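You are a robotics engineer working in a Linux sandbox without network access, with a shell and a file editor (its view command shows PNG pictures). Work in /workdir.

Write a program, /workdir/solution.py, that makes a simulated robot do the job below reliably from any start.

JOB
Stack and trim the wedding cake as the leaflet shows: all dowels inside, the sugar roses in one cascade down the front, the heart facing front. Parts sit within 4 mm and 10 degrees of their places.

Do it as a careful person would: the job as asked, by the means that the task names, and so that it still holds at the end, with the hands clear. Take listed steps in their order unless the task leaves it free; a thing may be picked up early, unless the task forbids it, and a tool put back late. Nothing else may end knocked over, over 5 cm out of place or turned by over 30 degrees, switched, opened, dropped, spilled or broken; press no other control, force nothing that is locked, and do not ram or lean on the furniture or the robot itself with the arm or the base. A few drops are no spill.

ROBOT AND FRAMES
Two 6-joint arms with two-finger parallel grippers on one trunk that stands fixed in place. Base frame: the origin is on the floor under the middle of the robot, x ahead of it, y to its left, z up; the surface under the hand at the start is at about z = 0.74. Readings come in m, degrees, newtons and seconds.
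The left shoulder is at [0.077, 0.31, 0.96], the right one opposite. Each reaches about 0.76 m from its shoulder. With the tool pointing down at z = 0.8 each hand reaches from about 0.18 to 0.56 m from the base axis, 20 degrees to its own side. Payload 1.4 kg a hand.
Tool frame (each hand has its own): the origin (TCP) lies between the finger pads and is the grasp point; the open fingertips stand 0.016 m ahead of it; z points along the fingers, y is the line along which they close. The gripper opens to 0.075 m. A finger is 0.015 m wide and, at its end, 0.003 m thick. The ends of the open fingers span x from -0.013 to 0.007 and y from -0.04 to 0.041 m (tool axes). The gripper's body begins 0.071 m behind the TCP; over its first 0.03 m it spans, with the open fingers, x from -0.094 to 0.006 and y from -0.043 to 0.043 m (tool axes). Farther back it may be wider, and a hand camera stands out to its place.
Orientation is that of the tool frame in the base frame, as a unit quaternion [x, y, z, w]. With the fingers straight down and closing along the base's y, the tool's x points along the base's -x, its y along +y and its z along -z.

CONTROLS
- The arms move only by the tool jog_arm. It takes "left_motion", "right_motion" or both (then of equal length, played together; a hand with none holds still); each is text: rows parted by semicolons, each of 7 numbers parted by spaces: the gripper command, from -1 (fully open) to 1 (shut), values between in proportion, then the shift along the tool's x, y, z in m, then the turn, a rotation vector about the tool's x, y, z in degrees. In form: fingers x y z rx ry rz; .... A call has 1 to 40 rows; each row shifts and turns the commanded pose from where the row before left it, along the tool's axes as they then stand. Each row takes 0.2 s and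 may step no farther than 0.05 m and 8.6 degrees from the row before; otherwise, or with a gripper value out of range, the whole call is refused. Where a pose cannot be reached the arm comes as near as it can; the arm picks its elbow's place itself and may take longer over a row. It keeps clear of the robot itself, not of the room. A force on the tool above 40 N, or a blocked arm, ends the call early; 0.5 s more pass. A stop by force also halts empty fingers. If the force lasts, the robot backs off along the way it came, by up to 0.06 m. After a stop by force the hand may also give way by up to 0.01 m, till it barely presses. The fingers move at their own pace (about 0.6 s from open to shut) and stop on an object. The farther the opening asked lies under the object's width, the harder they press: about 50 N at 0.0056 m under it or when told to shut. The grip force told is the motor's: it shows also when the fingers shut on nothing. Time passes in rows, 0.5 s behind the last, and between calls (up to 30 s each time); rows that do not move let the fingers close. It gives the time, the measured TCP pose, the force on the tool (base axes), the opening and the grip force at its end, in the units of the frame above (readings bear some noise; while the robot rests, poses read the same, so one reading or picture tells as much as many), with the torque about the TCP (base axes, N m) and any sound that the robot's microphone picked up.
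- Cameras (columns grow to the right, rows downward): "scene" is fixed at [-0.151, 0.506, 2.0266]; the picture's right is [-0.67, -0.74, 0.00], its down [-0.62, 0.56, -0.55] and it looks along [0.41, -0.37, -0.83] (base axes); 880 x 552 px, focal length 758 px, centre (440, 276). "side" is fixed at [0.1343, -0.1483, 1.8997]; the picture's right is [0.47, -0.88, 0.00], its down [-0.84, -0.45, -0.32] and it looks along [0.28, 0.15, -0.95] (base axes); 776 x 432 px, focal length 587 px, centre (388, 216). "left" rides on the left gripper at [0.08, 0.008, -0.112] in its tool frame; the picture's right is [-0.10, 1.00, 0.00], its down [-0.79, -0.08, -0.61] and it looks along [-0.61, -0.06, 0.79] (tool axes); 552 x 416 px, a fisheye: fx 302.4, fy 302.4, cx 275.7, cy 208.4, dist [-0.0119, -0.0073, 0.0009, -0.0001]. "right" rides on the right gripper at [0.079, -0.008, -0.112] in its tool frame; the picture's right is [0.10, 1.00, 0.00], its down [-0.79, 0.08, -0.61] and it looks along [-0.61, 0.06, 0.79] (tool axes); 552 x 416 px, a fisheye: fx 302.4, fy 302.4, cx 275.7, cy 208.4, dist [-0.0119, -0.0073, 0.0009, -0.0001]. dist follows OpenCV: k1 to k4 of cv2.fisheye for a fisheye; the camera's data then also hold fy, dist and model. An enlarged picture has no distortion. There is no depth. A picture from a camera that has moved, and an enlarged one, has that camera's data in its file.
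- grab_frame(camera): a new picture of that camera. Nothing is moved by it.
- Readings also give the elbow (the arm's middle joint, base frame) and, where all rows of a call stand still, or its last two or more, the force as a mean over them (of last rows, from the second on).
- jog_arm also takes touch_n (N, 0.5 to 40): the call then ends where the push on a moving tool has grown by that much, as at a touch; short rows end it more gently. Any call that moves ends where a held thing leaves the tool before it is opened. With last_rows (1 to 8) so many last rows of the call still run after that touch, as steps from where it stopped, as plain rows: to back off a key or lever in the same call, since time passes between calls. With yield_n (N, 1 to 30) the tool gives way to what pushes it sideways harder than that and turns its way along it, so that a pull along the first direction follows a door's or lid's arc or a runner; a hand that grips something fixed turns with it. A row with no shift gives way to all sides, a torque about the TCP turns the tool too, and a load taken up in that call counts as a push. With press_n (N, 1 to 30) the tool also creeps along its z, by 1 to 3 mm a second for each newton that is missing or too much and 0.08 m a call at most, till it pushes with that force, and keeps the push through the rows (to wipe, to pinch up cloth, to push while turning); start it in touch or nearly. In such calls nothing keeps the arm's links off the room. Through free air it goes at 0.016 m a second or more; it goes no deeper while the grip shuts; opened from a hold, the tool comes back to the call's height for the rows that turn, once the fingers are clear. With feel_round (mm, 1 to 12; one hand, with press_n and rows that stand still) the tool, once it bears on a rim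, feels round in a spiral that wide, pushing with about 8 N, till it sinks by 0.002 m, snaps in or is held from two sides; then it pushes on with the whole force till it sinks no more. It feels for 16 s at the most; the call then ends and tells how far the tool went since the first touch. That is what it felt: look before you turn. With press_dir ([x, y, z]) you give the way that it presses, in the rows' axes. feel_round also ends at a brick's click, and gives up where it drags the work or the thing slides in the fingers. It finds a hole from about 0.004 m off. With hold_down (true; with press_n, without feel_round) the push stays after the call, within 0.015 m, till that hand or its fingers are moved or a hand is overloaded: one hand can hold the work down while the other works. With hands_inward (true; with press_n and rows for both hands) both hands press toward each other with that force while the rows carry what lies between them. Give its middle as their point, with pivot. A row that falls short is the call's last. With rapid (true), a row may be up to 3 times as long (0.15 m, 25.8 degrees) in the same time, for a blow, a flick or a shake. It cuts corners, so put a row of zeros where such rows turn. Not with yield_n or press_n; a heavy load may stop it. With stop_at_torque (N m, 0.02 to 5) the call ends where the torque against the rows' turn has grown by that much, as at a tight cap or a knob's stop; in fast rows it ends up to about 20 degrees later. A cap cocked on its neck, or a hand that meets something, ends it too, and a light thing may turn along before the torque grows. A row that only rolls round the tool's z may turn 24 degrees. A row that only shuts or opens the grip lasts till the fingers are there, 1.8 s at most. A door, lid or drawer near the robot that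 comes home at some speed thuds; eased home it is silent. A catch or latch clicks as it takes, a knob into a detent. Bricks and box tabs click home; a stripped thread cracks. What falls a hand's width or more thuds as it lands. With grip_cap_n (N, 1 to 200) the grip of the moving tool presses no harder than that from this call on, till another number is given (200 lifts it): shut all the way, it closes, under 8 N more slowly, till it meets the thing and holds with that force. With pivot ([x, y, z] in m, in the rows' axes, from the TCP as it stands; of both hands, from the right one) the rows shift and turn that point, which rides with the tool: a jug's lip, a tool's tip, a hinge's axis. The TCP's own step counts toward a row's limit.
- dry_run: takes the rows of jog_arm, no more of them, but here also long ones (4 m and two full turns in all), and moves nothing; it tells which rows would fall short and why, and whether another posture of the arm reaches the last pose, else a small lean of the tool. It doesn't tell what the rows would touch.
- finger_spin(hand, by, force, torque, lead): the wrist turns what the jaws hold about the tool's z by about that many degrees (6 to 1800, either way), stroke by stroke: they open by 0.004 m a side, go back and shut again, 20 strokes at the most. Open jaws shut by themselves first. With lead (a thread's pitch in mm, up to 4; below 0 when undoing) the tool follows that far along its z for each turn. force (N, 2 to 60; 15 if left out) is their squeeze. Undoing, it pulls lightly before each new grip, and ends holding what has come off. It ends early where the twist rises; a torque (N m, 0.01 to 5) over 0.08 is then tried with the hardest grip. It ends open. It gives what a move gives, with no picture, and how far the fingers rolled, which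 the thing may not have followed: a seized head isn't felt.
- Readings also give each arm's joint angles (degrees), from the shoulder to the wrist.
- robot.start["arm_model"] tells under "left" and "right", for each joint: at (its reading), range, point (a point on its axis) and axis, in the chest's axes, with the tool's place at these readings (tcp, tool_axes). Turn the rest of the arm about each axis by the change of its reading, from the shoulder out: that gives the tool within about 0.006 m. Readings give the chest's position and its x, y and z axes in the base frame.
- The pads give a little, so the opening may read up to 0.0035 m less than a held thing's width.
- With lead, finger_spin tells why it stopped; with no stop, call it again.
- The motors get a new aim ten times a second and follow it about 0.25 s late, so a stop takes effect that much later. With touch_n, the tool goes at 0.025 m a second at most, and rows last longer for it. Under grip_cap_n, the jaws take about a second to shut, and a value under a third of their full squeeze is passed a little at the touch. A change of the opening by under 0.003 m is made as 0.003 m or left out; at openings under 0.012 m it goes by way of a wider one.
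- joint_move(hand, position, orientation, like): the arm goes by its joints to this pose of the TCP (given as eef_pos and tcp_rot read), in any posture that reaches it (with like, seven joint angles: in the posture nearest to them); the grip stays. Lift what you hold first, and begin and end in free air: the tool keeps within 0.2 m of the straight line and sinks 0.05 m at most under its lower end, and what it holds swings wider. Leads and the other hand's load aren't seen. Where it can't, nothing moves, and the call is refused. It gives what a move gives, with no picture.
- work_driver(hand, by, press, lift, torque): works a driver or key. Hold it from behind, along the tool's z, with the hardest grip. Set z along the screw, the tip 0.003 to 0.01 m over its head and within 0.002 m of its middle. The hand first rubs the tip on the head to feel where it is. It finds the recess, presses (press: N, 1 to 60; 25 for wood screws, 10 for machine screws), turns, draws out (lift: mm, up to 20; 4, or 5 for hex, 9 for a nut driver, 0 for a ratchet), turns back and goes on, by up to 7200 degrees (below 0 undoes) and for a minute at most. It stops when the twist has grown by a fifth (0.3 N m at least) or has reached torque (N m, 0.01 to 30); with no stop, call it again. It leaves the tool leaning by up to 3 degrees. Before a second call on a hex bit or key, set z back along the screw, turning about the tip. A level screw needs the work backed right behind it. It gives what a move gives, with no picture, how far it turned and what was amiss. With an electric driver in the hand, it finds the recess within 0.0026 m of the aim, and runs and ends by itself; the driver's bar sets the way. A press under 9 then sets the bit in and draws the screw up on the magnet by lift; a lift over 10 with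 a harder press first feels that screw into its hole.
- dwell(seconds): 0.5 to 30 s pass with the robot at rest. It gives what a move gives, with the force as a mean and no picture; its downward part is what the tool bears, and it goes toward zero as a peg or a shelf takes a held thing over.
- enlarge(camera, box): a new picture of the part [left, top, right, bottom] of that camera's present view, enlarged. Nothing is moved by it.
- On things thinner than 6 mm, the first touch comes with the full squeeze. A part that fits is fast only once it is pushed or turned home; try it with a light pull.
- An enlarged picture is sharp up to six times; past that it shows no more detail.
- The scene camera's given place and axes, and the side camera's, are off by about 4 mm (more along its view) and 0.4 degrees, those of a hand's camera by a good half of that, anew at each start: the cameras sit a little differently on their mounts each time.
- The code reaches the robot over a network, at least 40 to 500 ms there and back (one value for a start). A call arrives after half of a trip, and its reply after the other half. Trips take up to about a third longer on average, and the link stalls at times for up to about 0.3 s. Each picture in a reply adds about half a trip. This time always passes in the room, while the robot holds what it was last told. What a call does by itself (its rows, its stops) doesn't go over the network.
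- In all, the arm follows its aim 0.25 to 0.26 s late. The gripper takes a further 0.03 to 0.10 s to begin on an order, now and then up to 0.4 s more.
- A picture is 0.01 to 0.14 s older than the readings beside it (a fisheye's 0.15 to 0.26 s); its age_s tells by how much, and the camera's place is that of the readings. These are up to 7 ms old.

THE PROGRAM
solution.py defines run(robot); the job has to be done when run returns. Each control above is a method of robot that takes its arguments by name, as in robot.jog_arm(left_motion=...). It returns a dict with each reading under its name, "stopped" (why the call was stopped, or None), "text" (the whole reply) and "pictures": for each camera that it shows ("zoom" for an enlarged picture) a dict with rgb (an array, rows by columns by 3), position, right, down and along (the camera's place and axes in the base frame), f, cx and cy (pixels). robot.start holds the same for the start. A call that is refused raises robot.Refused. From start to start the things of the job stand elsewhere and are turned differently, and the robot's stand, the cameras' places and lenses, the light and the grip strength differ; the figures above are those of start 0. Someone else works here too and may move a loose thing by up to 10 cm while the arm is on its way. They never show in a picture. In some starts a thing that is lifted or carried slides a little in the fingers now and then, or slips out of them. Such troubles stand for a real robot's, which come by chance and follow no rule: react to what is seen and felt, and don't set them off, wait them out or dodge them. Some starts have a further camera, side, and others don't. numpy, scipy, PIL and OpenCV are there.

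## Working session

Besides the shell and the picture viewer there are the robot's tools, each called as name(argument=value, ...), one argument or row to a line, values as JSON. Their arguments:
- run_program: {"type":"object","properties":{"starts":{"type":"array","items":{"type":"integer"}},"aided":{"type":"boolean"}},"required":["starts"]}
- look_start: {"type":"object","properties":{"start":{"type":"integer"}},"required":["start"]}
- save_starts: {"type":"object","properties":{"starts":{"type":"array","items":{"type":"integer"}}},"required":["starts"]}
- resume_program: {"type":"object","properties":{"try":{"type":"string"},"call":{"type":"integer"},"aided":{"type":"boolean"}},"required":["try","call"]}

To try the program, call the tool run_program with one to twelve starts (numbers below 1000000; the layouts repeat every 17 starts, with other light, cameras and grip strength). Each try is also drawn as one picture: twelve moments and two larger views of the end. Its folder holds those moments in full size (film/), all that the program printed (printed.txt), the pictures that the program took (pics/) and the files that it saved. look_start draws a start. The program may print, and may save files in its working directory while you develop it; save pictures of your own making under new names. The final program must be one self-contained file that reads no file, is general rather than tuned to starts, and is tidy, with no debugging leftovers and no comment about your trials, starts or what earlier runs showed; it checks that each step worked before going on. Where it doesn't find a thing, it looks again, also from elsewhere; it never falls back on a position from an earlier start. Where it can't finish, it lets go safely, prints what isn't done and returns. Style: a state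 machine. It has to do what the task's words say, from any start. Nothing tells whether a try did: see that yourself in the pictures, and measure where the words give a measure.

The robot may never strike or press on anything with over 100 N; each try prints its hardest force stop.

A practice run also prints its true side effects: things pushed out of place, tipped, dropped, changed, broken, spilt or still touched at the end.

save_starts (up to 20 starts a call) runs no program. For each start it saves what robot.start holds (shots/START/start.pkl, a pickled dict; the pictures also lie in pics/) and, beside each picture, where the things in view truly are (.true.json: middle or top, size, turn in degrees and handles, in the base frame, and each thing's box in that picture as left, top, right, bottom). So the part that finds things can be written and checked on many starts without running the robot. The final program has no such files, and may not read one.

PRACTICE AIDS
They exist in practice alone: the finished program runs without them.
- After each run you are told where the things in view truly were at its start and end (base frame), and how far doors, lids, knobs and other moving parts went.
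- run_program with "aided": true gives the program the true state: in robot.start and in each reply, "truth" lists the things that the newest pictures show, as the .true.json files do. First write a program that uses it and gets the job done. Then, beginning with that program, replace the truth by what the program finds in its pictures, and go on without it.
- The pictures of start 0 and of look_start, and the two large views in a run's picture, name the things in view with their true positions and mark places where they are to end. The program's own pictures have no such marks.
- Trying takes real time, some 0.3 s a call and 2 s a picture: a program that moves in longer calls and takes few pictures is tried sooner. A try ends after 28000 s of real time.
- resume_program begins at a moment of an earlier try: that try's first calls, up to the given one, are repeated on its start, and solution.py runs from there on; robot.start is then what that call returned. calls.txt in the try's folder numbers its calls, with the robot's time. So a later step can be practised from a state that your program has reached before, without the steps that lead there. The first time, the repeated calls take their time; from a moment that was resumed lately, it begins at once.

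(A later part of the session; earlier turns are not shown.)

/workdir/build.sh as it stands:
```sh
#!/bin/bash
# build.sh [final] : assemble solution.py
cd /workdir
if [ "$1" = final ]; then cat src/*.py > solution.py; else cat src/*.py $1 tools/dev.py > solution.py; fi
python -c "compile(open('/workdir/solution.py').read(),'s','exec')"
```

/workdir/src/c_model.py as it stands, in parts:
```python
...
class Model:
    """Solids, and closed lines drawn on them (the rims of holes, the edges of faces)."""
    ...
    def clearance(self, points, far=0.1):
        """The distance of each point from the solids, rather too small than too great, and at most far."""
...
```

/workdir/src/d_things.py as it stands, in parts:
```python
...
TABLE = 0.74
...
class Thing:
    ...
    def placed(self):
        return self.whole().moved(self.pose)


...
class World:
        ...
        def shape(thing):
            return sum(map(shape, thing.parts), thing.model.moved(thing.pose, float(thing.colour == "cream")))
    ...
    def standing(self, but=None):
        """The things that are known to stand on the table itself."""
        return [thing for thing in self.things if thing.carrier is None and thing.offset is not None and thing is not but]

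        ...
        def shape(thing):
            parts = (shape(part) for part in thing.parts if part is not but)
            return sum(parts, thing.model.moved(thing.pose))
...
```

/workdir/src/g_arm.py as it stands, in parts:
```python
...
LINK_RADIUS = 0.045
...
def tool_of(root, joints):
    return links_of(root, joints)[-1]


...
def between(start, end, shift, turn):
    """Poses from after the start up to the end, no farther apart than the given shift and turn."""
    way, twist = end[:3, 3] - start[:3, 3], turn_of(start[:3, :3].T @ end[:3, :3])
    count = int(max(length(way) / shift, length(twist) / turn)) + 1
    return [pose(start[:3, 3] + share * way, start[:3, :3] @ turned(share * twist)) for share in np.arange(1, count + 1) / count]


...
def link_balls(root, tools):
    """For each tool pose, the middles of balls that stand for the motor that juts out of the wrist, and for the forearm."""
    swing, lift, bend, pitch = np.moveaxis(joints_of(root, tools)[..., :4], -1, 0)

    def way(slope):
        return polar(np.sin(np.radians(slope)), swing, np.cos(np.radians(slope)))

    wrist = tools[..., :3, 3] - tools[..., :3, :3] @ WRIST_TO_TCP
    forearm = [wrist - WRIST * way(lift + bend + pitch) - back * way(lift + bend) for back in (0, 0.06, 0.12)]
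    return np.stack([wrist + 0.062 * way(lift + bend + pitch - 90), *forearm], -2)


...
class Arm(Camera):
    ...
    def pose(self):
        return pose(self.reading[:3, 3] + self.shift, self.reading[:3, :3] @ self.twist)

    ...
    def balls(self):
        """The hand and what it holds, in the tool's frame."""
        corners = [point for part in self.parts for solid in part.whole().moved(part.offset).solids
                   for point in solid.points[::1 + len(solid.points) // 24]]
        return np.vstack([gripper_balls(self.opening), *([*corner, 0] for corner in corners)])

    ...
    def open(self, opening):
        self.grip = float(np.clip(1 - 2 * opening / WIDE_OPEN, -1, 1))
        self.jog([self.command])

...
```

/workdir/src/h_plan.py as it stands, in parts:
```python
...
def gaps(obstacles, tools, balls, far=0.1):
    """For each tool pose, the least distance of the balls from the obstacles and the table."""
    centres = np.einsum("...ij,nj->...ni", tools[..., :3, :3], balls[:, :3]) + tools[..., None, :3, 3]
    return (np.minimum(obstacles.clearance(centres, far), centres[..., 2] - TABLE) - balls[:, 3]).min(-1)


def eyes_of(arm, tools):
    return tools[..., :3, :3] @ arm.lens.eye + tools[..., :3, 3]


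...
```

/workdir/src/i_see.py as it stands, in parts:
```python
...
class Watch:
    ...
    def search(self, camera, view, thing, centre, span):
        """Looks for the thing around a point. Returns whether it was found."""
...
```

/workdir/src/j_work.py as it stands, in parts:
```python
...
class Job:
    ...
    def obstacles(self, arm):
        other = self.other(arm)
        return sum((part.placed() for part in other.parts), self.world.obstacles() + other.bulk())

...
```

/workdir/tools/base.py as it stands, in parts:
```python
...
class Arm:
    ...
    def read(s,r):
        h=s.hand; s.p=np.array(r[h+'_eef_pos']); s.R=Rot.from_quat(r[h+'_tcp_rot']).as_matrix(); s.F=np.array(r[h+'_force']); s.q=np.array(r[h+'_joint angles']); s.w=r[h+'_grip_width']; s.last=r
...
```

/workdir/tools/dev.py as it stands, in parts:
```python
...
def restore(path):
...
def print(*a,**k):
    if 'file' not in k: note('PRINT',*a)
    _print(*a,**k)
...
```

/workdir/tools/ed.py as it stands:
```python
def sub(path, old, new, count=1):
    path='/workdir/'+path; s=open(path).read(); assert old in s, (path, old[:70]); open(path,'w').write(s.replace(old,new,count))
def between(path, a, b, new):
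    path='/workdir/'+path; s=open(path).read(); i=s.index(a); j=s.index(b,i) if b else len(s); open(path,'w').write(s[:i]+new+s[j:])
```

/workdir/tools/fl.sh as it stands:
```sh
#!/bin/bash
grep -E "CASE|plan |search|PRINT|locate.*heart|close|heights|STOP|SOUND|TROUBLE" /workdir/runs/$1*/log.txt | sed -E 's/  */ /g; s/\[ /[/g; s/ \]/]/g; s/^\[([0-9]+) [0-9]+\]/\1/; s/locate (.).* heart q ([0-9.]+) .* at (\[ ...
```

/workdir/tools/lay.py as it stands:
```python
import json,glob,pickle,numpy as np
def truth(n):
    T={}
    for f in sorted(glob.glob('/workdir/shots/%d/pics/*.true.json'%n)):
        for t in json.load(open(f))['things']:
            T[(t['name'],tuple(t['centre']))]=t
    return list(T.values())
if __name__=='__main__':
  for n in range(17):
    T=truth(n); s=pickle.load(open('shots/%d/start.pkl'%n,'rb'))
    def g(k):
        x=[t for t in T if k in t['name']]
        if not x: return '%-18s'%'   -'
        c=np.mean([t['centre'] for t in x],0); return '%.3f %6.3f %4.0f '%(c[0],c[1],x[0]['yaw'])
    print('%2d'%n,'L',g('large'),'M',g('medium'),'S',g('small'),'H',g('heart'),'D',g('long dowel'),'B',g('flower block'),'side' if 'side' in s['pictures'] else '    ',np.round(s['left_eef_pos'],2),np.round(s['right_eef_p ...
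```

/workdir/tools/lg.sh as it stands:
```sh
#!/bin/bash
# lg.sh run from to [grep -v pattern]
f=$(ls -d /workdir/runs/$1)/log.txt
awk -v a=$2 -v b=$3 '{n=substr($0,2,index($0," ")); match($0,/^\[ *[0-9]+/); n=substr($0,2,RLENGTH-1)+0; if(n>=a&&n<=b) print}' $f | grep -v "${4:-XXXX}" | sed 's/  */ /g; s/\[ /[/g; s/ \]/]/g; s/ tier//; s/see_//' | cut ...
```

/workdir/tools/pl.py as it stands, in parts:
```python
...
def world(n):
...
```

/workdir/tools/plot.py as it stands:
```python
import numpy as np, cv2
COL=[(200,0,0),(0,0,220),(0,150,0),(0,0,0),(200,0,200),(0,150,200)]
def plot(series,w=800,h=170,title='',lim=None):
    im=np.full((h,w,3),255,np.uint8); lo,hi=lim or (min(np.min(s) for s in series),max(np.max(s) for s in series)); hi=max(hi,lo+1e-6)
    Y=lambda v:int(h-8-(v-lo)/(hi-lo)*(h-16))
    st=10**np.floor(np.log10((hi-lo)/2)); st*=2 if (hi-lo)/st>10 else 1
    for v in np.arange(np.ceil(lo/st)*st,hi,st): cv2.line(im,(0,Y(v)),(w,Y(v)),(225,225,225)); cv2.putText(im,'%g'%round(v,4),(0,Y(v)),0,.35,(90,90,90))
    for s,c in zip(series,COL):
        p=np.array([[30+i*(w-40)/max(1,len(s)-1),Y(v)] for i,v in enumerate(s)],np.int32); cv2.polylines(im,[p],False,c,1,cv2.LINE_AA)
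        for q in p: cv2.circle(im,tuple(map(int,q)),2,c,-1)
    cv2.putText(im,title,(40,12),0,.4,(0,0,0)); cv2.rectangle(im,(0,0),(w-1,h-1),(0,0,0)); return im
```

```bash
cd /workdir && cp -r src src_old/v28 && head -20 tools/s1.py && (time python tools/pl.py > my/pl_before.txt) 2>&1 | grep real; cut -c1-260 my/pl_before.txt
```

```text
exec(open('/workdir/tools/v2.py').read())
from lay import truth
def true_poses(n):
    T=truth(n); o={}
    for t in T:
        c=np.array(t['centre']); nm=t['name']
        for k,key in (('large','large'),('medium','medium'),('small','small'),('heart','heart'),('flower block','block')):
            if k in nm: o[key]=(c,t['yaw']+90)
    D=[t for t in T if 'long' in t['name']]
    if len(D)==4: o['rack']=(np.mean([t['centre'] for t in D],0)-polar(0.025,D[0]['yaw']+90),D[0]['yaw']+90)
    return o
if __name__=='__main__':
  W=World(); out={}
  for n in range(17):
    s=pickle.load(open('shots/%d/start.pkl'%n,'rb')); tp=true_poses(n)
    for cam in ('scene','side'):
        v=View(s['pictures'][cam]); line='%2d %-5s'%(n,cam); t0=time.time()
        for key in ('large','medium','small','rack','block','heart'):
            th=getattr(W,key); T,q=find(v,th,(0.5,0),0.66,(0.004,0.5)); out[n,cam,key]=(T,q)
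            if q>0.65: v=v.behind([th.whole().moved(T)])
real	6m31.472s
 0 l0.9 w0 g9 l45 @80,30 l0.1 w1 g9 l35 @70,33 l0.1 w1 g7 l45 @90,27 l0.1 w0 g11 l45 @100,30 |(inf [-6. -7.]) l0.6 45>-75/28 |m r0.3 105>45/32 w0 g9 l45 @85,30 l2.8 w0 g9 l45 @80,30 r2.0 w0 g10 l45 @90,30 l1.2 w0 g10 l45 @90,30 |s r0.0 -12>45/32 w0 g9 l45 @85,
 1 l0.0 w0 g9 l45 @80,30 l0.0 w0 g10 l45 @90,30 l0.0 w0 g10 l45 @90,30 l0.0 w0 g10 l45 @90,30 |m l2.3 6>45/24 w4 g9 l45 @45,36 l1.7 w0 g8 l45 @80,30 l1.5 w0 g9 l45 @80,30 l1.3 w0 g10 l45 @90,30 |s l0.3 -62>-45/28 w0 g9 l45 @85,30 |b l1.4 -12>-60/48 w0 g9 l45 @
 2 l0.9 w0 g9 l45 @80,30 l0.1 w1 g9 l35 @70,33 l0.1 w1 g7 l45 @90,27 l0.0 w0 g11 l45 @100,30 |m r0.0 51>45/32 w0 g12 l45 @95,33 l2.8 w0 g9 l45 @80,30 r1.9 w1 g21 l45 @100,40 l1.2 w0 g10 l45 @90,30 |s r0.3 -76>45/32 w0 g12 l45 @95,33 |b r3.2 -15>-40/40 w4 g7 l4
 3 l0.3 w0 g11 l45 @100,30 l0.0 w1 g11 l35 @100,30 l0.0 w1 g7 l45 @100,27 l0.0 w1 g7 l52 @70,30 |(inf [0. 0.]) l0.7 -64>45/28 |m r0.3 45>45/36 w0 g8 l45 @85,30 l2.0 w0 g9 l45 @80,30 r1.5 w0 g10 l45 @90,30 l1.2 w0 g9 l45 @80,30 |s r0.1 -33>45/32 w0 g9 l45 @85,3
 4 l0.9 w0 g9 l45 @80,30 l0.1 w1 g9 l35 @70,33 l0.1 w1 g7 l45 @90,27 l0.1 w0 g7 l45 @90,27 |m r0.6 119>45/28 w0 g9 l45 @85,30 l2.8 w0 g9 l45 @80,30 r1.9 w0 g10 l45 @90,30 l1.2 w0 g10 l45 @90,30 |s r0.0 -25>45/32 w0 g9 l45 @85,30 |b r3.2 1>-40/40 w4 g7 l45 @50,
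 5 l0.9 w0 g9 l45 @80,30 l0.1 w1 g9 l35 @70,33 l0.1 w1 g7 l45 @90,27 l0.0 w0 g11 l45 @100,30 |m l1.6 -85>-45/44 w0 g9 l45 @85,30 l2.8 w0 g9 l45 @80,30 r2.2 w0 g10 l45 @90,30 l1.2 w0 g10 l45 @90,30 |s r0.2 -39>45/32 w0 g9 l45 @85,30 |b r3.2 -14>-40/40 w4 g7 l45
 6 l0.0 w0 g10 l45 @90,30 l0.0 w1 g11 l35 @100,30 l0.0 w1 g11 l45 @110,30 l0.0 w0 g8 l45 @80,30 |m l0.2 27>-45/32 w0 g9 l45 @95,30 l1.7 w0 g8 l45 @80,30 l1.6 w0 g10 l45 @90,30 l1.2 w0 g10 l45 @90,30 |s r0.2 -53>45/32 w0 g9 l45 @85,30 |b r5.1 -6>-40/40 w5 g7 l4
 7 l0.0 w0 g9 l45 @80,30 l0.0 w0 g11 l45 @100,30 l0.0 w0 g10 l45 @90,30 l0.0 w0 g10 l45 @90,30 |(4 [0. 0.]) l0.4 -39>45/28 |m l0.2 -45>-45/28 w0 g9 l45 @85,30 l1.7 w0 g8 l45 @80,30 l1.5 w1 g11 l45 @100,30 l1.2 w0 g10 l45 @90,30 |s r0.3 33>45/36 w0 g9 l45 @85,3
 8 l0.9 w0 g9 l45 @80,30 l0.1 w1 g9 l35 @70,33 l0.1 w1 g7 l45 @90,27 l0.0 w0 g11 l45 @100,30 |m r0.4 92>45/36 w0 g9 l45 @95,30 l2.8 w0 g9 l45 @80,30 l2.3 w0 g9 l45 @80,30 l1.2 w0 g10 l45 @90,30 |s r0.7 40>45/32 w0 g9 l45 @95,30 |b r3.2 -3>-40/40 w4 g7 l45 @50,
 9 l0.3 w0 g10 l45 @90,30 l0.0 w1 g11 l35 @100,30 l0.0 w0 g11 l45 @100,30 l0.0 w0 g8 l45 @80,30 |(inf [0. 0.]) l1.1 -81>45/24 |m l0.5 -45>-45/36 w0 g9 l45 @85,30 l2.0 w0 g9 l45 @80,30 l1.8 w1 g9 l45 @80,30 l1.2 w0 g10 l45 @90,30 |s r0.7 -50>45/40 w0 g9 l45 @85
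10 l0.0 w0 g8 l45 @80,30 l0.0 w0 g11 l45 @100,30 l0.0 w0 g10 l45 @90,30 l0.0 w0 g10 l45 @90,30 |m l2.1 93>-45/20 w0 g9 l45 @85,30 l1.7 w0 g8 l45 @80,30 l1.5 w1 g11 l45 @100,30 l1.2 w0 g10 l45 @90,30 |s r0.5 24>45/36 w0 g9 l45 @85,30 |b l2.5 -49>-60/48 w0 g9 l4
11 l0.9 w0 g9 l45 @80,30 l0.1 w1 g9 l35 @70,33 l0.1 w1 g7 l45 @90,27 l0.2 w0 g11 l45 @100,30 |(inf [-2. -8.]) l1.3 72>-75/24 |m r0.3 105>45/32 w0 g9 l45 @85,30 l2.8 w0 g9 l45 @80,30 r1.9 w0 g10 l45 @90,30 l1.2 w0 g10 l45 @90,30 |s r0.2 -48>45/32 w0 g9 l45 @85,
12 l0.9 w0 g9 l45 @80,30 l0.1 w1 g9 l35 @70,33 l0.1 w1 g7 l45 @90,27 l0.1 w0 g11 l45 @100,30 |(inf [-6.  2.]) l1.0 52>-75/28 |m r0.3 105>45/32 w0 g9 l45 @85,30 l2.8 w0 g9 l45 @80,30 l2.3 w0 g9 l45 @80,30 l1.2 w0 g10 l45 @90,30 |s r0.3 -46>45/28 w0 g9 l45 @85,3
13 l0.0 w0 g10 l45 @90,30 l0.0 w1 g11 l35 @100,30 l0.0 w1 g11 l45 @110,30 l0.0 w0 g8 l45 @80,30 |(5 [0. 0.]) l1.0 44>-75/24 |m r0.2 105>45/28 w0 g12 l45 @95,33 l1.7 w0 g8 l45 @80,30 l1.6 w0 g10 l45 @90,30 l1.2 w0 g10 l45 @90,30 |s r0.1 -2>45/32 w0 g12 l45 @95,
14 l0.3 w0 g10 l45 @90,30 l0.0 w1 g11 l35 @100,30 l0.0 w0 g11 l45 @100,30 l0.0 w0 g8 l45 @80,30 |m l0.7 51>-45/36 w0 g8 l45 @85,30 l2.0 w0 g9 l45 @80,30 l1.8 w1 g9 l45 @80,30 l1.2 w0 g10 l45 @90,30 |(18 [-43.  45.]) r10.0 -35>60/68 |s r0.1 60>45/36 w0 g9 l45 @
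15 l0.4 w0 g9 l45 @80,30 l0.1 w1 g11 l45 @100,30 l0.0 w0 g8 l45 @80,30 l0.0 w0 g8 l45 @80,30 |m l0.7 -64>-45/40 w0 g8 l45 @85,30 l2.0 w0 g9 l45 @80,30 l1.7 w0 g9 l45 @80,30 l1.2 w0 g10 l45 @90,30 |s l0.9 -50>-45/44 w0 g9 l45 @85,30 |b l2.1 -41>-60/52 w0 g9 l45
16 l0.0 w0 g8 l45 @80,30 l0.0 w1 g11 l45 @100,30 l0.0 w0 g8 l45 @80,30 l0.0 w0 g8 l45 @80,30 |(inf [0. 0.]) l0.7 64>-45/28 |m l0.3 45>-45/32 w0 g9 l45 @85,30 l1.7 w0 g8 l45 @80,30 l1.6 w0 g9 l45 @80,30 l1.2 w0 g10 l45 @90,30 |s r1.0 -97>45/40 w0 g9 l45 @85,30 
```

```bash
cd /workdir && grep -n "gaps(" src/*.py && grep -n "link_balls" src/*.py && head -5 tools/v2.py && grep -E "^(14|16| 6) " my/pl_before.txt | sed -E 's/ w[0-9]+ g-?[0-9]+ l[0-9]+ @[0-9]+,[0-9]+//g'
```

```text
src/h_plan.py:4:def gaps(obstacles, tools, balls, far=0.1):
src/h_plan.py:25:    gap = gaps(obstacles, tools[possible], gripper_balls(opening)).min(-1, initial=1)
src/h_plan.py:118:    cost += 8 * shade(obstacles, slot.mouth + 0.002 * UP, eyes) + 20 * ramp(gaps(obstacles, tools, balls), 0.045, 0.01)
src/h_plan.py:119:    cost += 8 * ramp(gaps(hand, tools, balls, 0.14), 0.07, 0.0)
src/h_plan.py:136:    cost = np.minimum(strain(arm, tools), 20) / 2 + 10 * ramp(gaps(obstacles, tools, arm.balls()), 0.026, 0) + 25 * length(shifts)
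src/h_plan.py:146:    cost = np.minimum(strain(arm, tools[:, -1]), 20) + 5 * ramp(gaps(obstacles, tools, arm.balls()), 0.02, -0.005).sum(1)
src/h_plan.py:153:    ends = gaps(obstacles, np.array([start, goal]), balls)
src/h_plan.py:171:        lack = (wanted - gaps(obstacles, path, balls)).clip(0).max()
src/j_work.py:324:        if arm is not None and gaps(self.obstacles(arm), arm.pose, arm.balls()) < 0.03:
src/g_arm.py:91:def link_balls(root, tools):
import json,glob,pickle,time,os,sys
for _f in sorted(glob.glob('/workdir/src/*.py')): exec(compile(open(_f).read(),_f,'exec'))
sys.path.insert(0,'/workdir/tools'); from mont import mont
from plot import plot
from scipy.spatial import cKDTree
 6 l0.0 l0.0 l0.0 l0.0 |m l0.2 27>-45/32 l1.7 l1.6 l1.2 |s r0.2 -53>45/32 |b r5.1 -6>-40/40 |p r1.6 4>-20/40 |b r1.0 -6>-0/44 |p r1.2 4>10/44 |b r0.8 4>50/44 |h r4.4 -122>90/36 35s
14 l0.3 l0.0 l0.0 l0.0 |m l0.7 51>-45/36 l2.0 l1.8 l1.2 |(18 [-43.  45.]) r10.0 -35>60/68 |s r0.1 60>45/36 |b r5.1 11>-40/40 |p r1.5 1>-20/44 |b r1.0 1>-0/44 |p r1.2 -19>10/44 |b r0.8 21>50/44 |h r1.9 -55>90/48 21s
16 l0.0 l0.0 l0.0 l0.0 |(inf [0. 0.]) l0.7 64>-45/28 |m l0.3 45>-45/32 l1.7 l1.6 l1.2 |s r1.0 -97>45/40 |(13 [-19.  23.]) r1.0 6>-0/44 |b l3.4 -10>-60/44 |p r1.5 6>-20/44 |b r1.0 -4>-0/44 |p r1.2 -4>10/44 |b r0.8 -4>50/44 |h l2.4 4>-90/48 15s
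```

```bash
cd /workdir && python - <<'E'
import sys; sys.path.insert(0,'tools')
from ed import *
between('src/h_plan.py','def gaps(','def eyes_of','''def gaps(arm, obstacles, tools, balls, far=0.1):
    """For each tool pose, the least distance of the hand's balls and of the arm's links from the obstacles and the table."""
    hand, links = np.einsum("...ij,nj->...ni", tools[..., :3, :3], balls[:, :3]) + tools[..., None, :3, 3], link_balls(arm.root, tools)
    centres, radii = np.concatenate([hand, links], -2), np.append(balls[:, 3], [LINK_RADIUS] * links.shape[-2])
    return (np.minimum(obstacles.clearance(centres, far), centres[..., 2] - TABLE) - radii).min(-1)


''')
s=open('src/h_plan.py').read()
s=s.replace('gaps(obstacles,','gaps(arm, obstacles,').replace('gaps(hand,','gaps(arm, hand,')
open('src/h_plan.py','w').write(s)
sub('src/j_work.py','gaps(self.obstacles(arm),','gaps(arm, self.obstacles(arm),')
sub('src/g_arm.py','wrist + 0.062 * way','wrist + 0.066 * way')
E
grep -n "gaps(" src/*.py | cut -c1-170
export OMP_NUM_THREADS=1 OPENBLAS_NUM_THREADS=1
(python tools/pl.py 0 1 2 3 4 5 6 7 > my/pa.txt &  python tools/pl.py 8 9 10 11 12 13 14 15 16 > my/pb.txt; wait); cat my/pa.txt my/pb.txt > my/pl_after.txt
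python - <<'E'
import re
for a,b in zip(open('/workdir/my/pl_before.txt'),open('/workdir/my/pl_after.txt')):
    A=re.split(r' \||(?<=\d) (?=[lr]\d+\.\d)',a.strip()); B=re.split(r' \||(?<=\d) (?=[lr]\d+\.\d)',b.strip())
    A[-1]=A[-1].rsplit(' ',1)[0]; B[-1]=B[-1].rsplit(' ',1)[0]
    print(A[0],len(A),len(B),[(x,y) for x,y in zip(A,B) if x!=y])
E
```

```text
src/h_plan.py:4:def gaps(arm, obstacles, tools, balls, far=0.1):
src/h_plan.py:26:    gap = gaps(arm, obstacles, tools[possible], gripper_balls(opening)).min(-1, initial=1)
src/h_plan.py:119:    cost += 8 * shade(obstacles, slot.mouth + 0.002 * UP, eyes) + 20 * ramp(gaps(arm, obstacles, tools, balls), 0.045, 0.01)
src/h_plan.py:120:    cost += 8 * ramp(gaps(arm, hand, tools, balls, 0.14), 0.07, 0.0)
src/h_plan.py:137:    cost = np.minimum(strain(arm, tools), 20) / 2 + 10 * ramp(gaps(arm, obstacles, tools, arm.balls()), 0.026, 0) + 25 * length(shifts)
src/h_plan.py:147:    cost = np.minimum(strain(arm, tools[:, -1]), 20) + 5 * ramp(gaps(arm, obstacles, tools, arm.balls()), 0.02, -0.005).sum(1)
src/h_plan.py:154:    ends = gaps(arm, obstacles, np.array([start, goal]), balls)
src/h_plan.py:172:        lack = (wanted - gaps(arm, obstacles, path, balls)).clip(0).max()
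src/j_work.py:324:        if arm is not None and gaps(arm, self.obstacles(arm), arm.pose, arm.balls()) < 0.03:
0 17 17 []
1 17 17 []
2 16 16 []
3 17 17 []
4 16 16 []
5 16 16 []
6 16 16 []
7 17 17 [('b l4.5 -11>-60/52 w0 g9 l45 @90,30', 'b l5.1 -51>-60/52 w0 g9 l45 @90,30'), ('b r1.1 9>0/44 w1 g8 l45 @80,30', 'b r1.1 19>0/44 w1 g8 l45 @80,30')]
8 16 16 []
9 17 17 []
10 16 16 []
11 17 17 []
12 17 17 []
13 17 17 []
14 17 17 []
15 16 16 []
16 18 18 []
```

```bash
cd /workdir && ls runs | tail -22 | tr '\n' ' '; cat tools/rp.py; grep -nE "STOP|block" runs/054*/log.txt | head
```

```text
045_start225 045_start235 046_start208 047_start210 048_start210 049_start219 050_start1021 050_start1022 050_start1023 050_start1024 050_start1025 050_start1026 050_start1027 050_start1028 050_start1029 050_start1030 050_start1031 050_start1032 051_start1023 052_start1023 053_start1023 054_start1023 """offline replay: job state at a checkpoint, arm readings and pictures of later calls"""
import os,sys,glob,json,re,pickle,types,cv2,numpy as np
os.makedirs('/tmp/rp',exist_ok=True); os.chdir('/tmp/rp'); sys.path.insert(0,'/workdir/tools')
exec(''.join(open(f).read() for f in sorted(glob.glob('/workdir/src/*.py')))+open('/workdir/tools/dev.py').read())
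from ov import pic_files; from mont import mont
_LOG=sys.stdout if os.environ.get('V') else _LOG; print=_print
_ST['robot0']=types.SimpleNamespace(start=pickle.load(open(glob.glob('/workdir/shots/*/start.pkl')[0],'rb')))
def reply_of(run,n):
    last=None
    for l in open(run+'/texts.txt'):
        k=int(l.split()[0])
        if k>n: break
        if 'eef_pos' in l: last=l
    return {k:json.loads(v) for k,v in re.findall(r'(\w+_(?:eef_pos|tcp_rot|grip_width|finger_force)): (\[[^\]]*\]|[\d.]+)',last)}
def picture(run,n):
    f=pic_files(run)[n]; d=json.load(open(f[:-4]+'.json')); d['rgb']=cv2.imread(f)[:,:,::-1]; return d
class Fake:
    def __init__(s,run,ns): s.run,s.ns=run,list(ns); s.Refused=KeyError
    def grab_frame(s,camera): n=s.ns.pop(0); _ST['n']=n; return {'pictures':{camera:picture(s.run,n)}}
    def enlarge(s,camera,box): n=s.ns.pop(0); _ST['n']=n; return {'pictures':{'zoom':picture(s.run,n)}}
def at(run,n,pics=None):
    """the job as it was just before picture n (from the last snapshot or checkpoint before it)"""
    run=glob.glob('/workdir/runs/'+run)[0]; k=max(int(os.path.basename(f)[:-4]) for f in glob.glob(run+'/ck/*.pkl') if int(os.path.basename(f)[:-4])<n)
    _ST['robot']=Fake(run,pics or range(n,n+9)); name,job=restore(run+'/ck/%d.pkl'%k); r=reply_of(run,n)
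    if k<n-1:
        for a in job.arms: a.take(r)
    return job
def draw(view,models,size=None):
    im=view.colours[:,:,::-1].clip(0,255).astype(np.uint8).copy(); k=(size or im.shape[1])/im.shape[1]; im=cv2.resize(im,None,fx=k,fy=k,interpolation=cv2.INTER_CUBIC)
    for m,c in zip(models,[(0,0,255),(0,200,0),(255,0,255)]):
        u=view.project(m.edges(view.eye,6*length(view.eye-m.solids[0].middle)/view.f/k)[0])
        for p in u[view.shows(u)]: cv2.circle(im,tuple(np.round(((p+.5)*k-.5)*16).astype(int)),9,c,-1,cv2.LINE_AA,4)
    return im[::-1,::-1].copy()
65:[736  1112] STOP stopped in row 7 (left hand): the arm was blocked; the commanded pose is now the measured one
80:[746  1146] STOP stopped in row 8 (left hand): the arm was blocked (forearm on something outside); the commanded pose is now th
98:[758  1182] STOP stopped in row 8 (left hand): the force on the tool passed its limit at 40 N (the readings are from after the 
396:[975  1650] STOP stopped in row 6 (right hand): the held thing left the tool; the commanded pose is now the measured one
```

```bash
cd /workdir && cat > tools/lk.py <<'E'
"""least gaps of the links (and of the hand) at the ends of recorded moves: lk.py RUNGLOB [limit mm]"""
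import sys
exec(open('/workdir/tools/rp.py').read())
lim=float(sys.argv[2]) if len(sys.argv)>2 else 8
for run in sorted(glob.glob('/workdir/runs/'+sys.argv[1])):
    if not os.path.exists(run+'/moves.pkl'): continue
    M=pickle.load(open(run+'/moves.pkl','rb')); ks=sorted(int(os.path.basename(f)[:-4]) for f in glob.glob(run+'/ck/*.pkl')); _ST['robot']=None; out=[]; cache={}
    for name,n,q0,qg,qc,qr,parts,free,r,load,root in M:
        k=max([k for k in ks if k<n],default=None)
        if k is None: continue
        if k not in cache: cache={k:restore(run+'/ck/%d.pkl'%k)[1]}
        job=cache[k]; arm=[a for a in job.arms if a.name==name][0]
        T=tool_of(root,qg); T=pose(T[:3,3]+arm.shift,T[:3,:3]@arm.twist)
        obs=sum((t.placed() for t in job.world.standing()),Model())
        g=(obs.clearance(link_balls(root,T))-LINK_RADIUS)*1000
        if g.min()<lim: out.append('%d%s:%.0f(b%d)'%(n,name[0],g.min(),g.argmin()))
    print(os.path.basename(run),' '.join(out))
E
python tools/lk.py '054*' 12; python tools/lk.py '050*' 12; python tools/lk.py '045*' 12
```

```text
054_start1023 734l:-9(b0) 736l:-7(b0) 744l:-13(b0) 746l:-14(b0) 748l:9(b0) 754l:-14(b0) 756l:-16(b0) 758l:-15(b0) 760l:-1(b0) 766l:-15(b0) 768l:-13(b0) 770l:-12(b0) 772l:-13(b0) 774l:-13(b0) 776l:-13(b0) 778l:-13(b0) 780l:-13(b0) 782l:-14(b0) 784l:-14(b0) 787l:8(b0) 793l:-16(b0) 795l:-14(b0) 797l:-13(b0) 799l:-13(b0) 801l:-13(b0) 803l:-12(b0) 805l:-11(b0) 807l:-12(b0) 809l:-12(b0) 811l:-12(b0) 814l:7(b0) 821l:-13(b0) 823l:-14(b0) 825l:-14(b0) 827l:-14(b0) 829l:-15(b0) 831l:-16(b0) 834l:-11(b0)
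050_start1021 
050_start1022 
050_start1023 
050_start1024 
050_start1025 
050_start1026 
050_start1027 447l:11(b3) 449l:6(b3) 451l:6(b3) 453l:6(b3) 455l:7(b3) 457l:6(b3) 459l:6(b3) 461l:7(b3) 463l:7(b3)
050_start1028 
050_start1029 
050_start1030 
050_start1031 
050_start1032 
045_start210 
045_start211 419l:11(b3) 421l:7(b3) 423l:6(b3)
045_start212 
045_start213 
045_start214 
045_start215 
045_start216 
045_start217 
045_start225 
045_start235 
```

```bash
cd /workdir && python - <<'E'
import re,glob,numpy as np
E=[]
for f in sorted(glob.glob('runs/0[45][05]*/log.txt')):
    for l in open(f):
        m=re.search(r'^\[\s*(\d+).*  go (\w+) (\d+) .* err \[([^\]]*)\] ([\d.]+) w [\d.]+( F)?',l)
        if m and not m[6]: E.append((np.linalg.norm([float(x) for x in m[4].split()]),float(m[5]),f[5:18],m[1],int(m[3])))
e=np.array([x[0] for x in E]); print(len(e),np.percentile(e,[50,90,99,99.9,100])); print(sorted(E,reverse=True)[:25])
E
grep -E "  go " runs/054*/log.txt | sed -n '18,60p' | sed -E 's/  */ /g' | cut -c1-120
```

```text
4306 [  2.14126099   4.63141447   8.41950116  17.3541623  414.44074365]
[(np.float64(414.44074365342027), 158.5, '050_start1023', '695', 6), (np.float64(265.51851159570776), 11.0, '050_start1027', '384', 6), (np.float64(43.28567892502092), 18.5, '050_start1031', '197', 6), (np.float64(21.18324809843854), 1.2, '045_start217/', '202', 1), (np.float64(18.720309826495928), 1.2, '045_start217/', '337', 6), (np.float64(14.241137595009748), 1.9, '050_start1027', '451', 1), (np.float64(13.556179402766842), 1.0, '045_start217/', '303', 6), (np.float64(13.148764200486674), 1.9, '050_start1027', '453', 1), (np.float64(11.645170672858342), 0.9, '050_start1031', '278', 6), (np.float64(11.521718621802913), 0.5, '045_start217/', '292', 6), (np.float64(11.270314991161516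), 1.3, '045_start217/', '527', 6), (np.float64(11.184364085633122), 0.3, '050_start1027', '506', 6), (np.float64(11.12564604865713), 1.5, '050_start1028', '122', 1), (np.float64(11.019074371289088), 0.5, '045_start217/', '348', 6), (np.float64(10.795369377654476), 2.0, '045_start235/', '365', 6), (np.float64(10.53612832116238), 1.8, '050_start1022', '195', 6), (np.float64(10.504284840006958), 1.0, '045_start217/', '397', 1), (np.float64(10.466613587975818), 1.2, '050_start1027', '514', 1), (np.float64(10.220567498920987), 0.1, '050_start1027', '467', 6), (np.float64(10.200980345045274), 0.7, '045_start217/', '434', 1), (np.float64(10.2), 1.3, '045_start217/', '14', 1), (np.float64(10.070749723828905), 2.3, '045_start217/', '413', 6), (np.float64(10.044899203078147), 0.3, '045_start217/', '417', 1), (np.float64(9.805100713404222), 0.9, '045_start210/', '597', 1), (np.float64(9.66074531286277), 0.7, '045_start217/', '211', 1)]
[723 1065] go right 1 [ 443.8 -503.1 779.9] [16.3 26.7] err [-3.9 2.8 -5. ] 1.1 w 21.6 F [-1.3 0.5 -2. ]
[725 1075] go right 6 [329.5 139.2 787.9] [60. 26.7] err [ 0.2 3.7 -0.7] 0.4 w 21.6
[726 1077] go right 1 [329.5 139.2 768.9] [60. 26.7] err [0.3 3.9 4.8] 0.7 w 21.6 F [ 0.2 -0.7 2. ]
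[728 1081] go right 1 [329.9 142.5 832.4] [60. 27.4] err [-2.5 -4.5 -8.8] 1.3 w 49.6
[730 1098] go right 6 [ 270. -440. 1040.] [25. 15.] err [-1.1 1.7 1.1] 0.3 w 49.6
[731 1104] go left 6 [323. 129.6 866.8] [-120.5 -44. ] err [-1.8 -2.2 1.8] 1.0 w 75.0
[734 1110] go left 6 [323.2 125.2 793.6] [-122.2 -44. ] err [ 6.2 -16.7 13.4] 5.4 w 72.1
[736 1112] go left 1 [323.2 125.2 775.6] [-122.2 -44. ] err [ 5. -20.9 14.4] 5.0 w 72.1
[738 1116] go left 1 [327.1 105. 850.9] [-123.8 -42.2] err [ -2.6 4.7 -11.9] 1.8 w 72.1
[740 1124] go left 6 [ 270. 440. 1040.] [-25. 15.] err [ -2.6 3.3 -16.3] 3.5 w 75.0
[741 1139] go left 6 [323.2 125.2 866.8] [-122.2 -40. ] err [ 0.9 -1.9 -0.4] 0.7 w 75.0
[744 1143] go left 1 [323.4 120.2 793.6] [-122.1 -40. ] err [ 2.8 -4.9 22.1] 0.9 w 72.1
[746 1146] go left 1 [323.4 120.2 775.6] [-122.1 -40. ] err [ 8.6 -33.5 7.5] 8.4 w 72.1
[748 1149] go left 1 [347.4 111.9 836.7] [-123.5 -36.9] err [-3.6 1.9 -6. ] 1.1 w 72.1
[750 1158] go left 6 [ 270. 440. 1040.] [-25. 15.] err [ 7.5 5.9 -3.5] 1.4 w 75.0
[751 1173] go left 6 [323.4 120.2 866.8] [-122.1 -40. ] err [-2. 4.1 -5.3] 1.2 w 75.0
[754 1177] go left 1 [325. 119.2 793.6] [-122.1 -40. ] err [ 2.3 -6.9 20.8] 1.3 w 72.1
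[756 1180] go left 1 [325. 119.2 775.6] [-122.1 -40. ] err [ 11.6 -30.1 2.6] 8.0 w 71.9
[758 1182] go left 1 [325. 119.2 768.6] [-122.1 -40. ] err [ 12.6 -35. 3.6] 9.1 w 72.1
[760 1186] go left 1 [354. 109.2 824.2] [-123. -36.2] err [-6.2 20.4 -7.5] 5.4 w 72.1
[762 1194] go left 6 [ 270. 440. 1040.] [-25. 15.] err [ 1.1 0.8 -5. ] 3.6 w 75.0
[763 1209] go left 6 [325. 119.2 866.8] [-122.1 -40. ] err [-1.5 6.4 -5.7] 1.9 w 75.0
[766 1213] go left 1 [326.7 113.7 793.6] [-123. -40.] err [-3.1 6.1 2.9] 1.0 w 72.1
[768 1215] go left 1 [326.7 113.7 775.6] [-123. -40.] err [-0.2 1.6 6.7] 0.2 w 72.1
[770 1217] go left 1 [326.7 113.7 768.6] [-123. -40.] err [-1.8 -3.8 0.4] 0.7 w 72.1
[772 1219] go left 1 [326.7 113.7 768.6] [-123. -40.] err [-3.8 1.8 -3.5] 1.1 w 72.1
[774 1221] go left 1 [326.7 113.7 768.6] [-123. -40.] err [-7. 5.1 -1.9] 1.9 w 72.1
[776 1223] go left 1 [326.7 113.7 768.6] [-123. -40.] err [-4.1 5.9 1.2] 1.9 w 72.1
[778 1225] go left 1 [326.7 113.7 768.6] [-123. -40.] err [-4. 5.3 1.8] 1.9 w 72.1
[780 1227] go left 1 [326.7 113.7 768.6] [-123. -40.] err [-2.7 4.3 1.6] 1.8 w 72.1
[782 1229] go left 1 [326.7 113.7 768.6] [-123. -40.] err [-4.3 3.8 0.1] 1.4 w 72.1
[784 1231] go left 1 [326.7 113.7 768.6] [-123. -40.] err [-2.7 3.2 0.2] 1.1 w 72.1
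[787 1235] go left 1 [323.9 116.4 829. ] [-122.9 -40.4] err [14.8 -9.7 5.7] 4.6 w 72.1
[789 1243] go left 6 [ 270. 440. 1040.] [-25. 15.] err [15.2 16.5 2.8] 4.0 w 75.0
[790 1258] go left 6 [326.7 113.7 866.8] [-123. -40.] err [ 0.4 3.8 -6.8] 1.3 w 75.0
[793 1263] go left 1 [328. 112.2 793.6] [-122.9 -40. ] err [-1.3 3.1 1.4] 0.6 w 72.1
[795 1265] go left 1 [328. 112.2 775.6] [-122.9 -40. ] err [0.1 2.8 9.7] 0.6 w 72.1
[797 1267] go left 1 [328. 112.2 768.6] [-122.9 -40. ] err [ 2.2 0.3 11.1] 1.0 w 72.1
[799 1269] go left 1 [328. 112.2 768.6] [-122.9 -40. ] err [ 2. -0.1 9.7] 1.0 w 72.1
[801 1271] go left 1 [328. 112.2 768.6] [-122.9 -40. ] err [1.2 0.8 9.1] 0.6 w 72.1
[803 1273] go left 1 [328. 112.2 768.6] [-122.9 -40. ] err [ 0.5 -1. 2.8] 0.7 w 72.1
[805 1275] go left 1 [328. 112.2 768.6] [-122.9 -40. ] err [-3.7 0.2 -3.7] 1.4 w 72.1
[807 1277] go left 1 [328. 112.2 768.6] [-122.9 -40. ] err [-5.1 16.2 1.9] 4.5 w 72.1
```

```bash
cd /workdir && W=150 tools/lg.sh 050_start1027 440 470 "register|SEEK" | cut -c1-170; echo; W=150 tools/lg.sh 045_start217 196 208 "register|SEEK" | cut -c1-170; cat runs/050_start1027/printed.txt; ls runs/050_start1027
```

```text
[440 718] go left 1 [270. 440. 1040.] [-25. 15.] err [-0.1 -3.1 -1.] 1.0 w 74.9
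[440 718] ===== choose
[440 718] plan blue rose True left 3.5 [-11. 52.] -50
[440 718] ===== approach
[441 724] go right 1 [270. -440. 1040.] [25. 15.] err [-1.8 2. -0.] 0.1 w 34.3
[442 732] go left 6 [520.9 -126.1 839.] [-11. 52.] err [6.4 -0.1 6.7] 0.6 w 74.9
[443 732] locate left flower block q 0.88 [0. 0. 0.] [-0. -0. -0.] at [540.7 -189.9 768.] -1.1 corr [-0.9 12.3 -15.] [-0.6 2.5 2.5]
[443 732] ===== grip
[445 737] go left 1 [563. -129.3 822.] [-11.1 52.] err [-1.5 -1.7 6.2] 0.3 w 45.1
[446 737] register left flower block q 0.87 [-1.4 -2.1 0.1] [0.1 -0.2 -0.3]
[447 740] go left 1 [563. -129.3 804.] [-11.1 52.] err [3.5 -2. 6.9] 0.6 w 45.1
[448 740] register left flower block q 0.84 [-0. -0.2 -0.1] [0. -0. -0.1]
[448 740] grasp miss [-13.3 -1. -5.7]
[449 742] go left 1 [563. -129.3 797.] [-11.1 52.] err [1.5 0.6 -4.1] 0.4 w 45.1
[450 742] register left flower block q 0.84 [-0.2 -0.8 0.4] [-0. -0.1 0.]
[450 742] grasp miss [2.6 1.7 3.9]
[451 745] go left 1 [563. -129.3 797.] [-11.1 52.] err [-3.6 5.1 -12.8] 1.9 w 45.1
[452 745] register left flower block q 0.86 [-0.4 -0.7 0.5] [-0.1 0.2 -0.1]
[452 745] grasp miss [13. 5. 4.6]
[453 747] go left 1 [563. -129.3 797.] [-11.1 52.] err [5.6 -5.2 10.7] 1.9 w 45.1
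[454 747] register left flower block q 0.84 [0.2 0.5 0.8] [0. -0.2 0.2]
[454 747] grasp miss [-11.8 -4.5 -0.7]
[455 750] go left 1 [563. -129.3 797.] [-11.1 52.] err [-1.7 0.9 -5.4] 1.0 w 45.1
[456 750] register left flower block q 0.85 [0.4 -0.3 -0.3] [-0. 0.1 0.1]
[456 750] grasp miss [5.4 0.8 1.3]
[457 752] go left 1 [563. -129.3 797.] [-11.1 52.] err [-1.7 1.5 -6.4] 0.8 w 45.1
[458 752] register left flower block q 0.85 [0.8 0.7 0.3] [-0.1 -0.1 -0.1]
[458 752] grasp miss [6.9 0.3 2.2]
[459 755] go left 1 [563. -129.3 797.] [-11.1 52.] err [-1.6 2.6 -3.4] 0.6 w 45.1
[460 755] register left flower block q 0.85 [0.1 0.5 -0.] [0.1 -0. 0.1]
[460 755] grasp miss [4.1 1.7 0.6]
[461 757] go left 1 [563. -129.3 797.] [-11.1 52.] err [1.4 -2.2 3.9] 0.9 w 45.1
[462 757] register left flower block q 0.87 [-1.7 -0.8 -0.7] [-0. 0.1 -0.2]
[462 757] grasp miss [-5.6 -0.8 -0.5]
[463 760] go left 1 [563. -129.3 797.] [-11.1 52.] err [-0.2 0.6 -1.9] 0.1 w 45.1
[464 760] register left flower block q 0.86 [-0.1 -0.4 -0.5] [-0.1 0. -0.1]
[464 760] grasp miss [1.3 0.9 0.4]
[465 762] close left w 29.3 11.0
[466 765] go left 1 [560.7 -126.5 821.2] [-11. 51.3] err [-0.4 0.4 -0.7] 0.1 w 29.3 F [2.5 -1.6 -2.5]
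[466 765] ===== carry
[467 771] go left 6 [329.3 152. 934.2] [-59.9 51.3] err [-5.5 -1.4 -8.5] 0.1 w 29.3
[468 771] locate left large q 0.95 [7.2 7.6 -6.9] [2.6 -3.2 -0.6] at [396.9 57.3 850.] -0.0 corr [-2.2 11.5 -8.1] [1.1 2.1 -1.5]
[469 773] post [0.2 0.4 0.5 0.6] [30. 45.]

[196 239] close left w 13.7 8.2
[197 241] go left 1 [266.2 154.5 833.] [43.4 24.] err [3. -3.1 2.2] 0.6 w 13.4 F [-0.3 -0.8 -7.2]
[197 241] ===== set_down
[198 246] go left 3 [265.6 157.1 833.] [-75. 24.] err [-0.9 0.3 1.5] 0.4 w 13.4
[199 248] go left 1 [265.6 157.1 822.] [-75. 24.] err [-2.7 1.5 1.1] 1.0 w 13.7 F [-0.5 -1.2 0.4]
[199 248] ===== release
[202 253] go left 1 [249.5 206.5 857.] [-74.8 23.] err [17.7 -11. 3.8] 1.2 w 34.4
[202 253] ===== check
[203 253] locate left medium q 0.81 [0. -0. -0.] [-0.1 0.1 -1.1] at [268.8 158.2 802.] 59.0 corr [-0.8 -4.6 5.9] [-2.1 -0.3 1.2]
[203 253] ===== choose
[203 253] plan medium True right 0.2 [104. 28.] 0
[203 253] ===== approach
[204 257] go left 1 [270. 440. 1040.] [-25. 15.] err [2.1 -8.6 -1.1] 1.5 w 34.4
[205 263] go right 1 [268.8 138.2 877.] [104. 28.] err [4.7 -1. 1.6] 0.7 w 75.0
[206 263] search right medium (array([337.6, 199.9, 802.]), 53) q 0.80
[206 263] locate right medium q 0.80 [-1.5 2.4 0.4] [-1.9 -1.6 0.4] at [337.6 199.9 802.] 53.3 corr [-3.7 -7.4 -2.2] [-0.6 3.5 2.6]
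[206 263] ===== choose
[206 263] plan medium True left 0.1 [8.3 32.] 0
[206 263] ===== approach
[207 270] go right 1 [270. -440. 1040.] [25. 15.] err [3. 0.8 -1.3] 0.5 w 75.0
[208 274] go left 6 [297.6 199.9 877.] [8.3 32.] err [7. 0.6 -0.7] 1.2 w 34.4
In step 'carry': the small tier has slipped out of the fingers.
The cake is finished.
calls.txt
ck
film
film.png
fits.pkl
log.txt
moves.pkl
pics
printed.txt
solution.py
texts.txt
```

```bash
cd /workdir && echo "0.50 -0.50 180 0; 0.50 -0.50 30 1; 0.42 -0.48 -150 1; 0.33 -0.36 -60 0" > my/fall.txt && cat resume.txt && ./build.sh x/e13.py
```

```text
/workdir/runs/050_start1023/ck/683.pkl
```

resume_program(
  try="050_start1023",
  call=683,
)

```text
start 1023: the program ran to its end; ended at 1602 s after 296 calls; force stops 0; side effects: none; picture: runs/055_start1023/film.png
truly, at the start (base frame, m): long dowel middle [0.512, 0.267, 0.786], turned -76.0 degrees; long dowel middle [0.524, 0.219, 0.786], turned -76.0 degrees; long dowel middle [0.535, 0.17, 0.786], turned -76.0 degrees; long dowel middle [0.547, 0.122, 0.786], turned -76.0 degrees; medium cake tier middle [0.3, 0.215, 0.786], turned 161.0 degrees; short dowel middle [0.469, 0.231, 0.777], turned -76.0 degrees; short dowel middle [0.481, 0.183, 0.777], turned -76.0 degrees; short dowel middle [0.493, 0.134, 0.777], turned -76.0 degrees; small cake tier middle [0.364, -0.358, 0.78], turned 102.0 degrees; blue sugar rose middle [0.545, -0.265, 0.775], turned -81.0 degrees; pink sugar rose middle [0.555, -0.324, 0.775], turned -81.0 degrees; blue sugar rose middle [0.565, -0.383, 0.775], turned -81.0 degrees; pink sugar rose middle [0.497, -0.303, 0.775], turned -81.0 degrees; blue sugar rose middle [0.507, -0.362, 0.775], turned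 -81.0 degrees; heart topper middle [0.504, -0.502, 0.78], turned -68.0 degrees; sugar flower block middle [0.528, -0.328, 0.754], turned -81.0 degrees
truly, at the end (base frame, m): medium cake tier middle [0.4, -0.101, 0.896], turned -89.0 degrees; small cake tier middle [0.401, -0.101, 0.952], turned 180.0 degrees; blue sugar rose middle [0.312, -0.106, 0.847], turned -90.0 degrees; pink sugar rose middle [0.321, -0.062, 0.847], turned -98.0 degrees; blue sugar rose middle [0.35, -0.027, 0.847], turned -110.0 degrees; pink sugar rose middle [0.343, -0.107, 0.909], turned -69.0 degrees; blue sugar rose middle [0.364, -0.145, 0.909], turned -20.0 degrees; heart topper middle [0.4, -0.101, 1.008], turned 90.0 degrees; sugar flower block middle [0.528, -0.328, 0.754], turned -81.0 degrees; dowel block middle [0.5, 0.187, 0.754], turned -76.0 degrees; large cake tier middle [0.4, -0.1, 0.81], turned -90.0 degrees
case 0.50 -0.50 180 0
The cake is finished.
case  0.50 -0.50 30 1
The cake is finished.
case  0.42 -0.48 -150 1
The cake is finished.
case  0.33 -0.36 -60 0
The cake is finished.
```

```bash
cd /workdir && tools/fl.sh 055
```

```text
683 CASE 0.50 -0.50 180 0 | 685 Lr 0.82 [504.2 -497.4 740.] 22.0 | 693 close right w 21.8 16.2 | 699 Lr 0.86 [480.1 -499.4 740.] -165.2 | 704 PRINT case 0.50 -0.50 180 0 | 710 search scene None q 0.42 | 712 search side (([462.4, -504.2, 756.]), -165) q 0.36 | 712 plan False right 1.2 [15. 26.] 0 | 714 Lr 0.63 [433.3 -503.7 756.] -165.4 | 714 plan False right 1.2 [14.6 26.] 0 | 716 Lr 0.77 [463.5 -497.7 756.] -165.0 | 716 plan False right 1.2 [15. 26.] 0 | 718 Lr 0.84 [464.6 -497.3 756.] -165.0 | 726 close right w 21.6 13.7 | 732 Lr 0.76 [342.8 -410. 756.] -136.8 | 732 plan True right 7.2 [-136.8 -44.] 0 | 734 Lr 0.86 [340.9 -400.9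 756.] -136.5 | 742 close right w 21.5 13.6 | 765  0.84 at 0.3 yaw 0.1 left | 767 PRINT The cake is finished. | 
767 CASE 0.50 -0.50 30 1 | 777 close right w 21.8 15.0 | 783 Lr 0.85 [497. -501.9 740.] -74.6 | 788 PRINT case 0.50 -0.50 30 1 | 793 search scene (([505.4, -481. , 740.]), 83) q 0.28 | 793 plan True right 1.7 [-7.1 48.] 180 | 795 Lr 0.82 [506.5 -491.9 740.] 82.1 | 803 close right w 21.8 15.0 | 831  0.73 at 0.2 yaw -0.4 left | 833 PRINT The cake is finished. | 
833 CASE 0.42 -0.48 -150 1 | 845 close right w 21.8 15.1 | 851 Lr 0.85 [418.1 -479.8 740.] 105.4 | 856 PRINT case 0.42 -0.48 -150 1 | 862 search scene None q 0.69 | 864 search side (([384.4, -488. , 740.]), 102) q 0.34 | 864 plan True right 1.9 [12.3 48.] 180 | 866 Lr 0.83 [382.2 -486.3 740.] 102.7 | 874 close right w 21.8 14.8 | 896  0.76 at 0.2 yaw 0.1 left | 898 PRINT The cake is finished. | 
898 CASE 0.33 -0.36 -60 0 | 908 close right w 21.9 10.4 | 914 Lr 0.89 [329.9 -359.9 740.] -45.1 | 919 PRINT case 0.33 -0.36 -60 0 | 925 search scene None q 0.68 | 927 search side (([341.1, -381.7, 756.]), -43) q 0.32 | 927 plan False right 0.9 [-43.2 0.] 0 | 929 Lr 0.73 [345.4 -387.5 756.] -41.7 | 939 close right w 21.5 13.3 | 945 Lr 0.75 [327.5 -331.1 756.] -90.1 | 945 plan True right 6.8 [-90.1 -44.] 0 | 947 Lr 0.85 [327.1 -329.1 756.] -90.2 | 955 close right w 21.6 10.3 | 977  0.83 at 0.4 yaw 0.6 left | 979 PRINT The cake is finished. | 
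```

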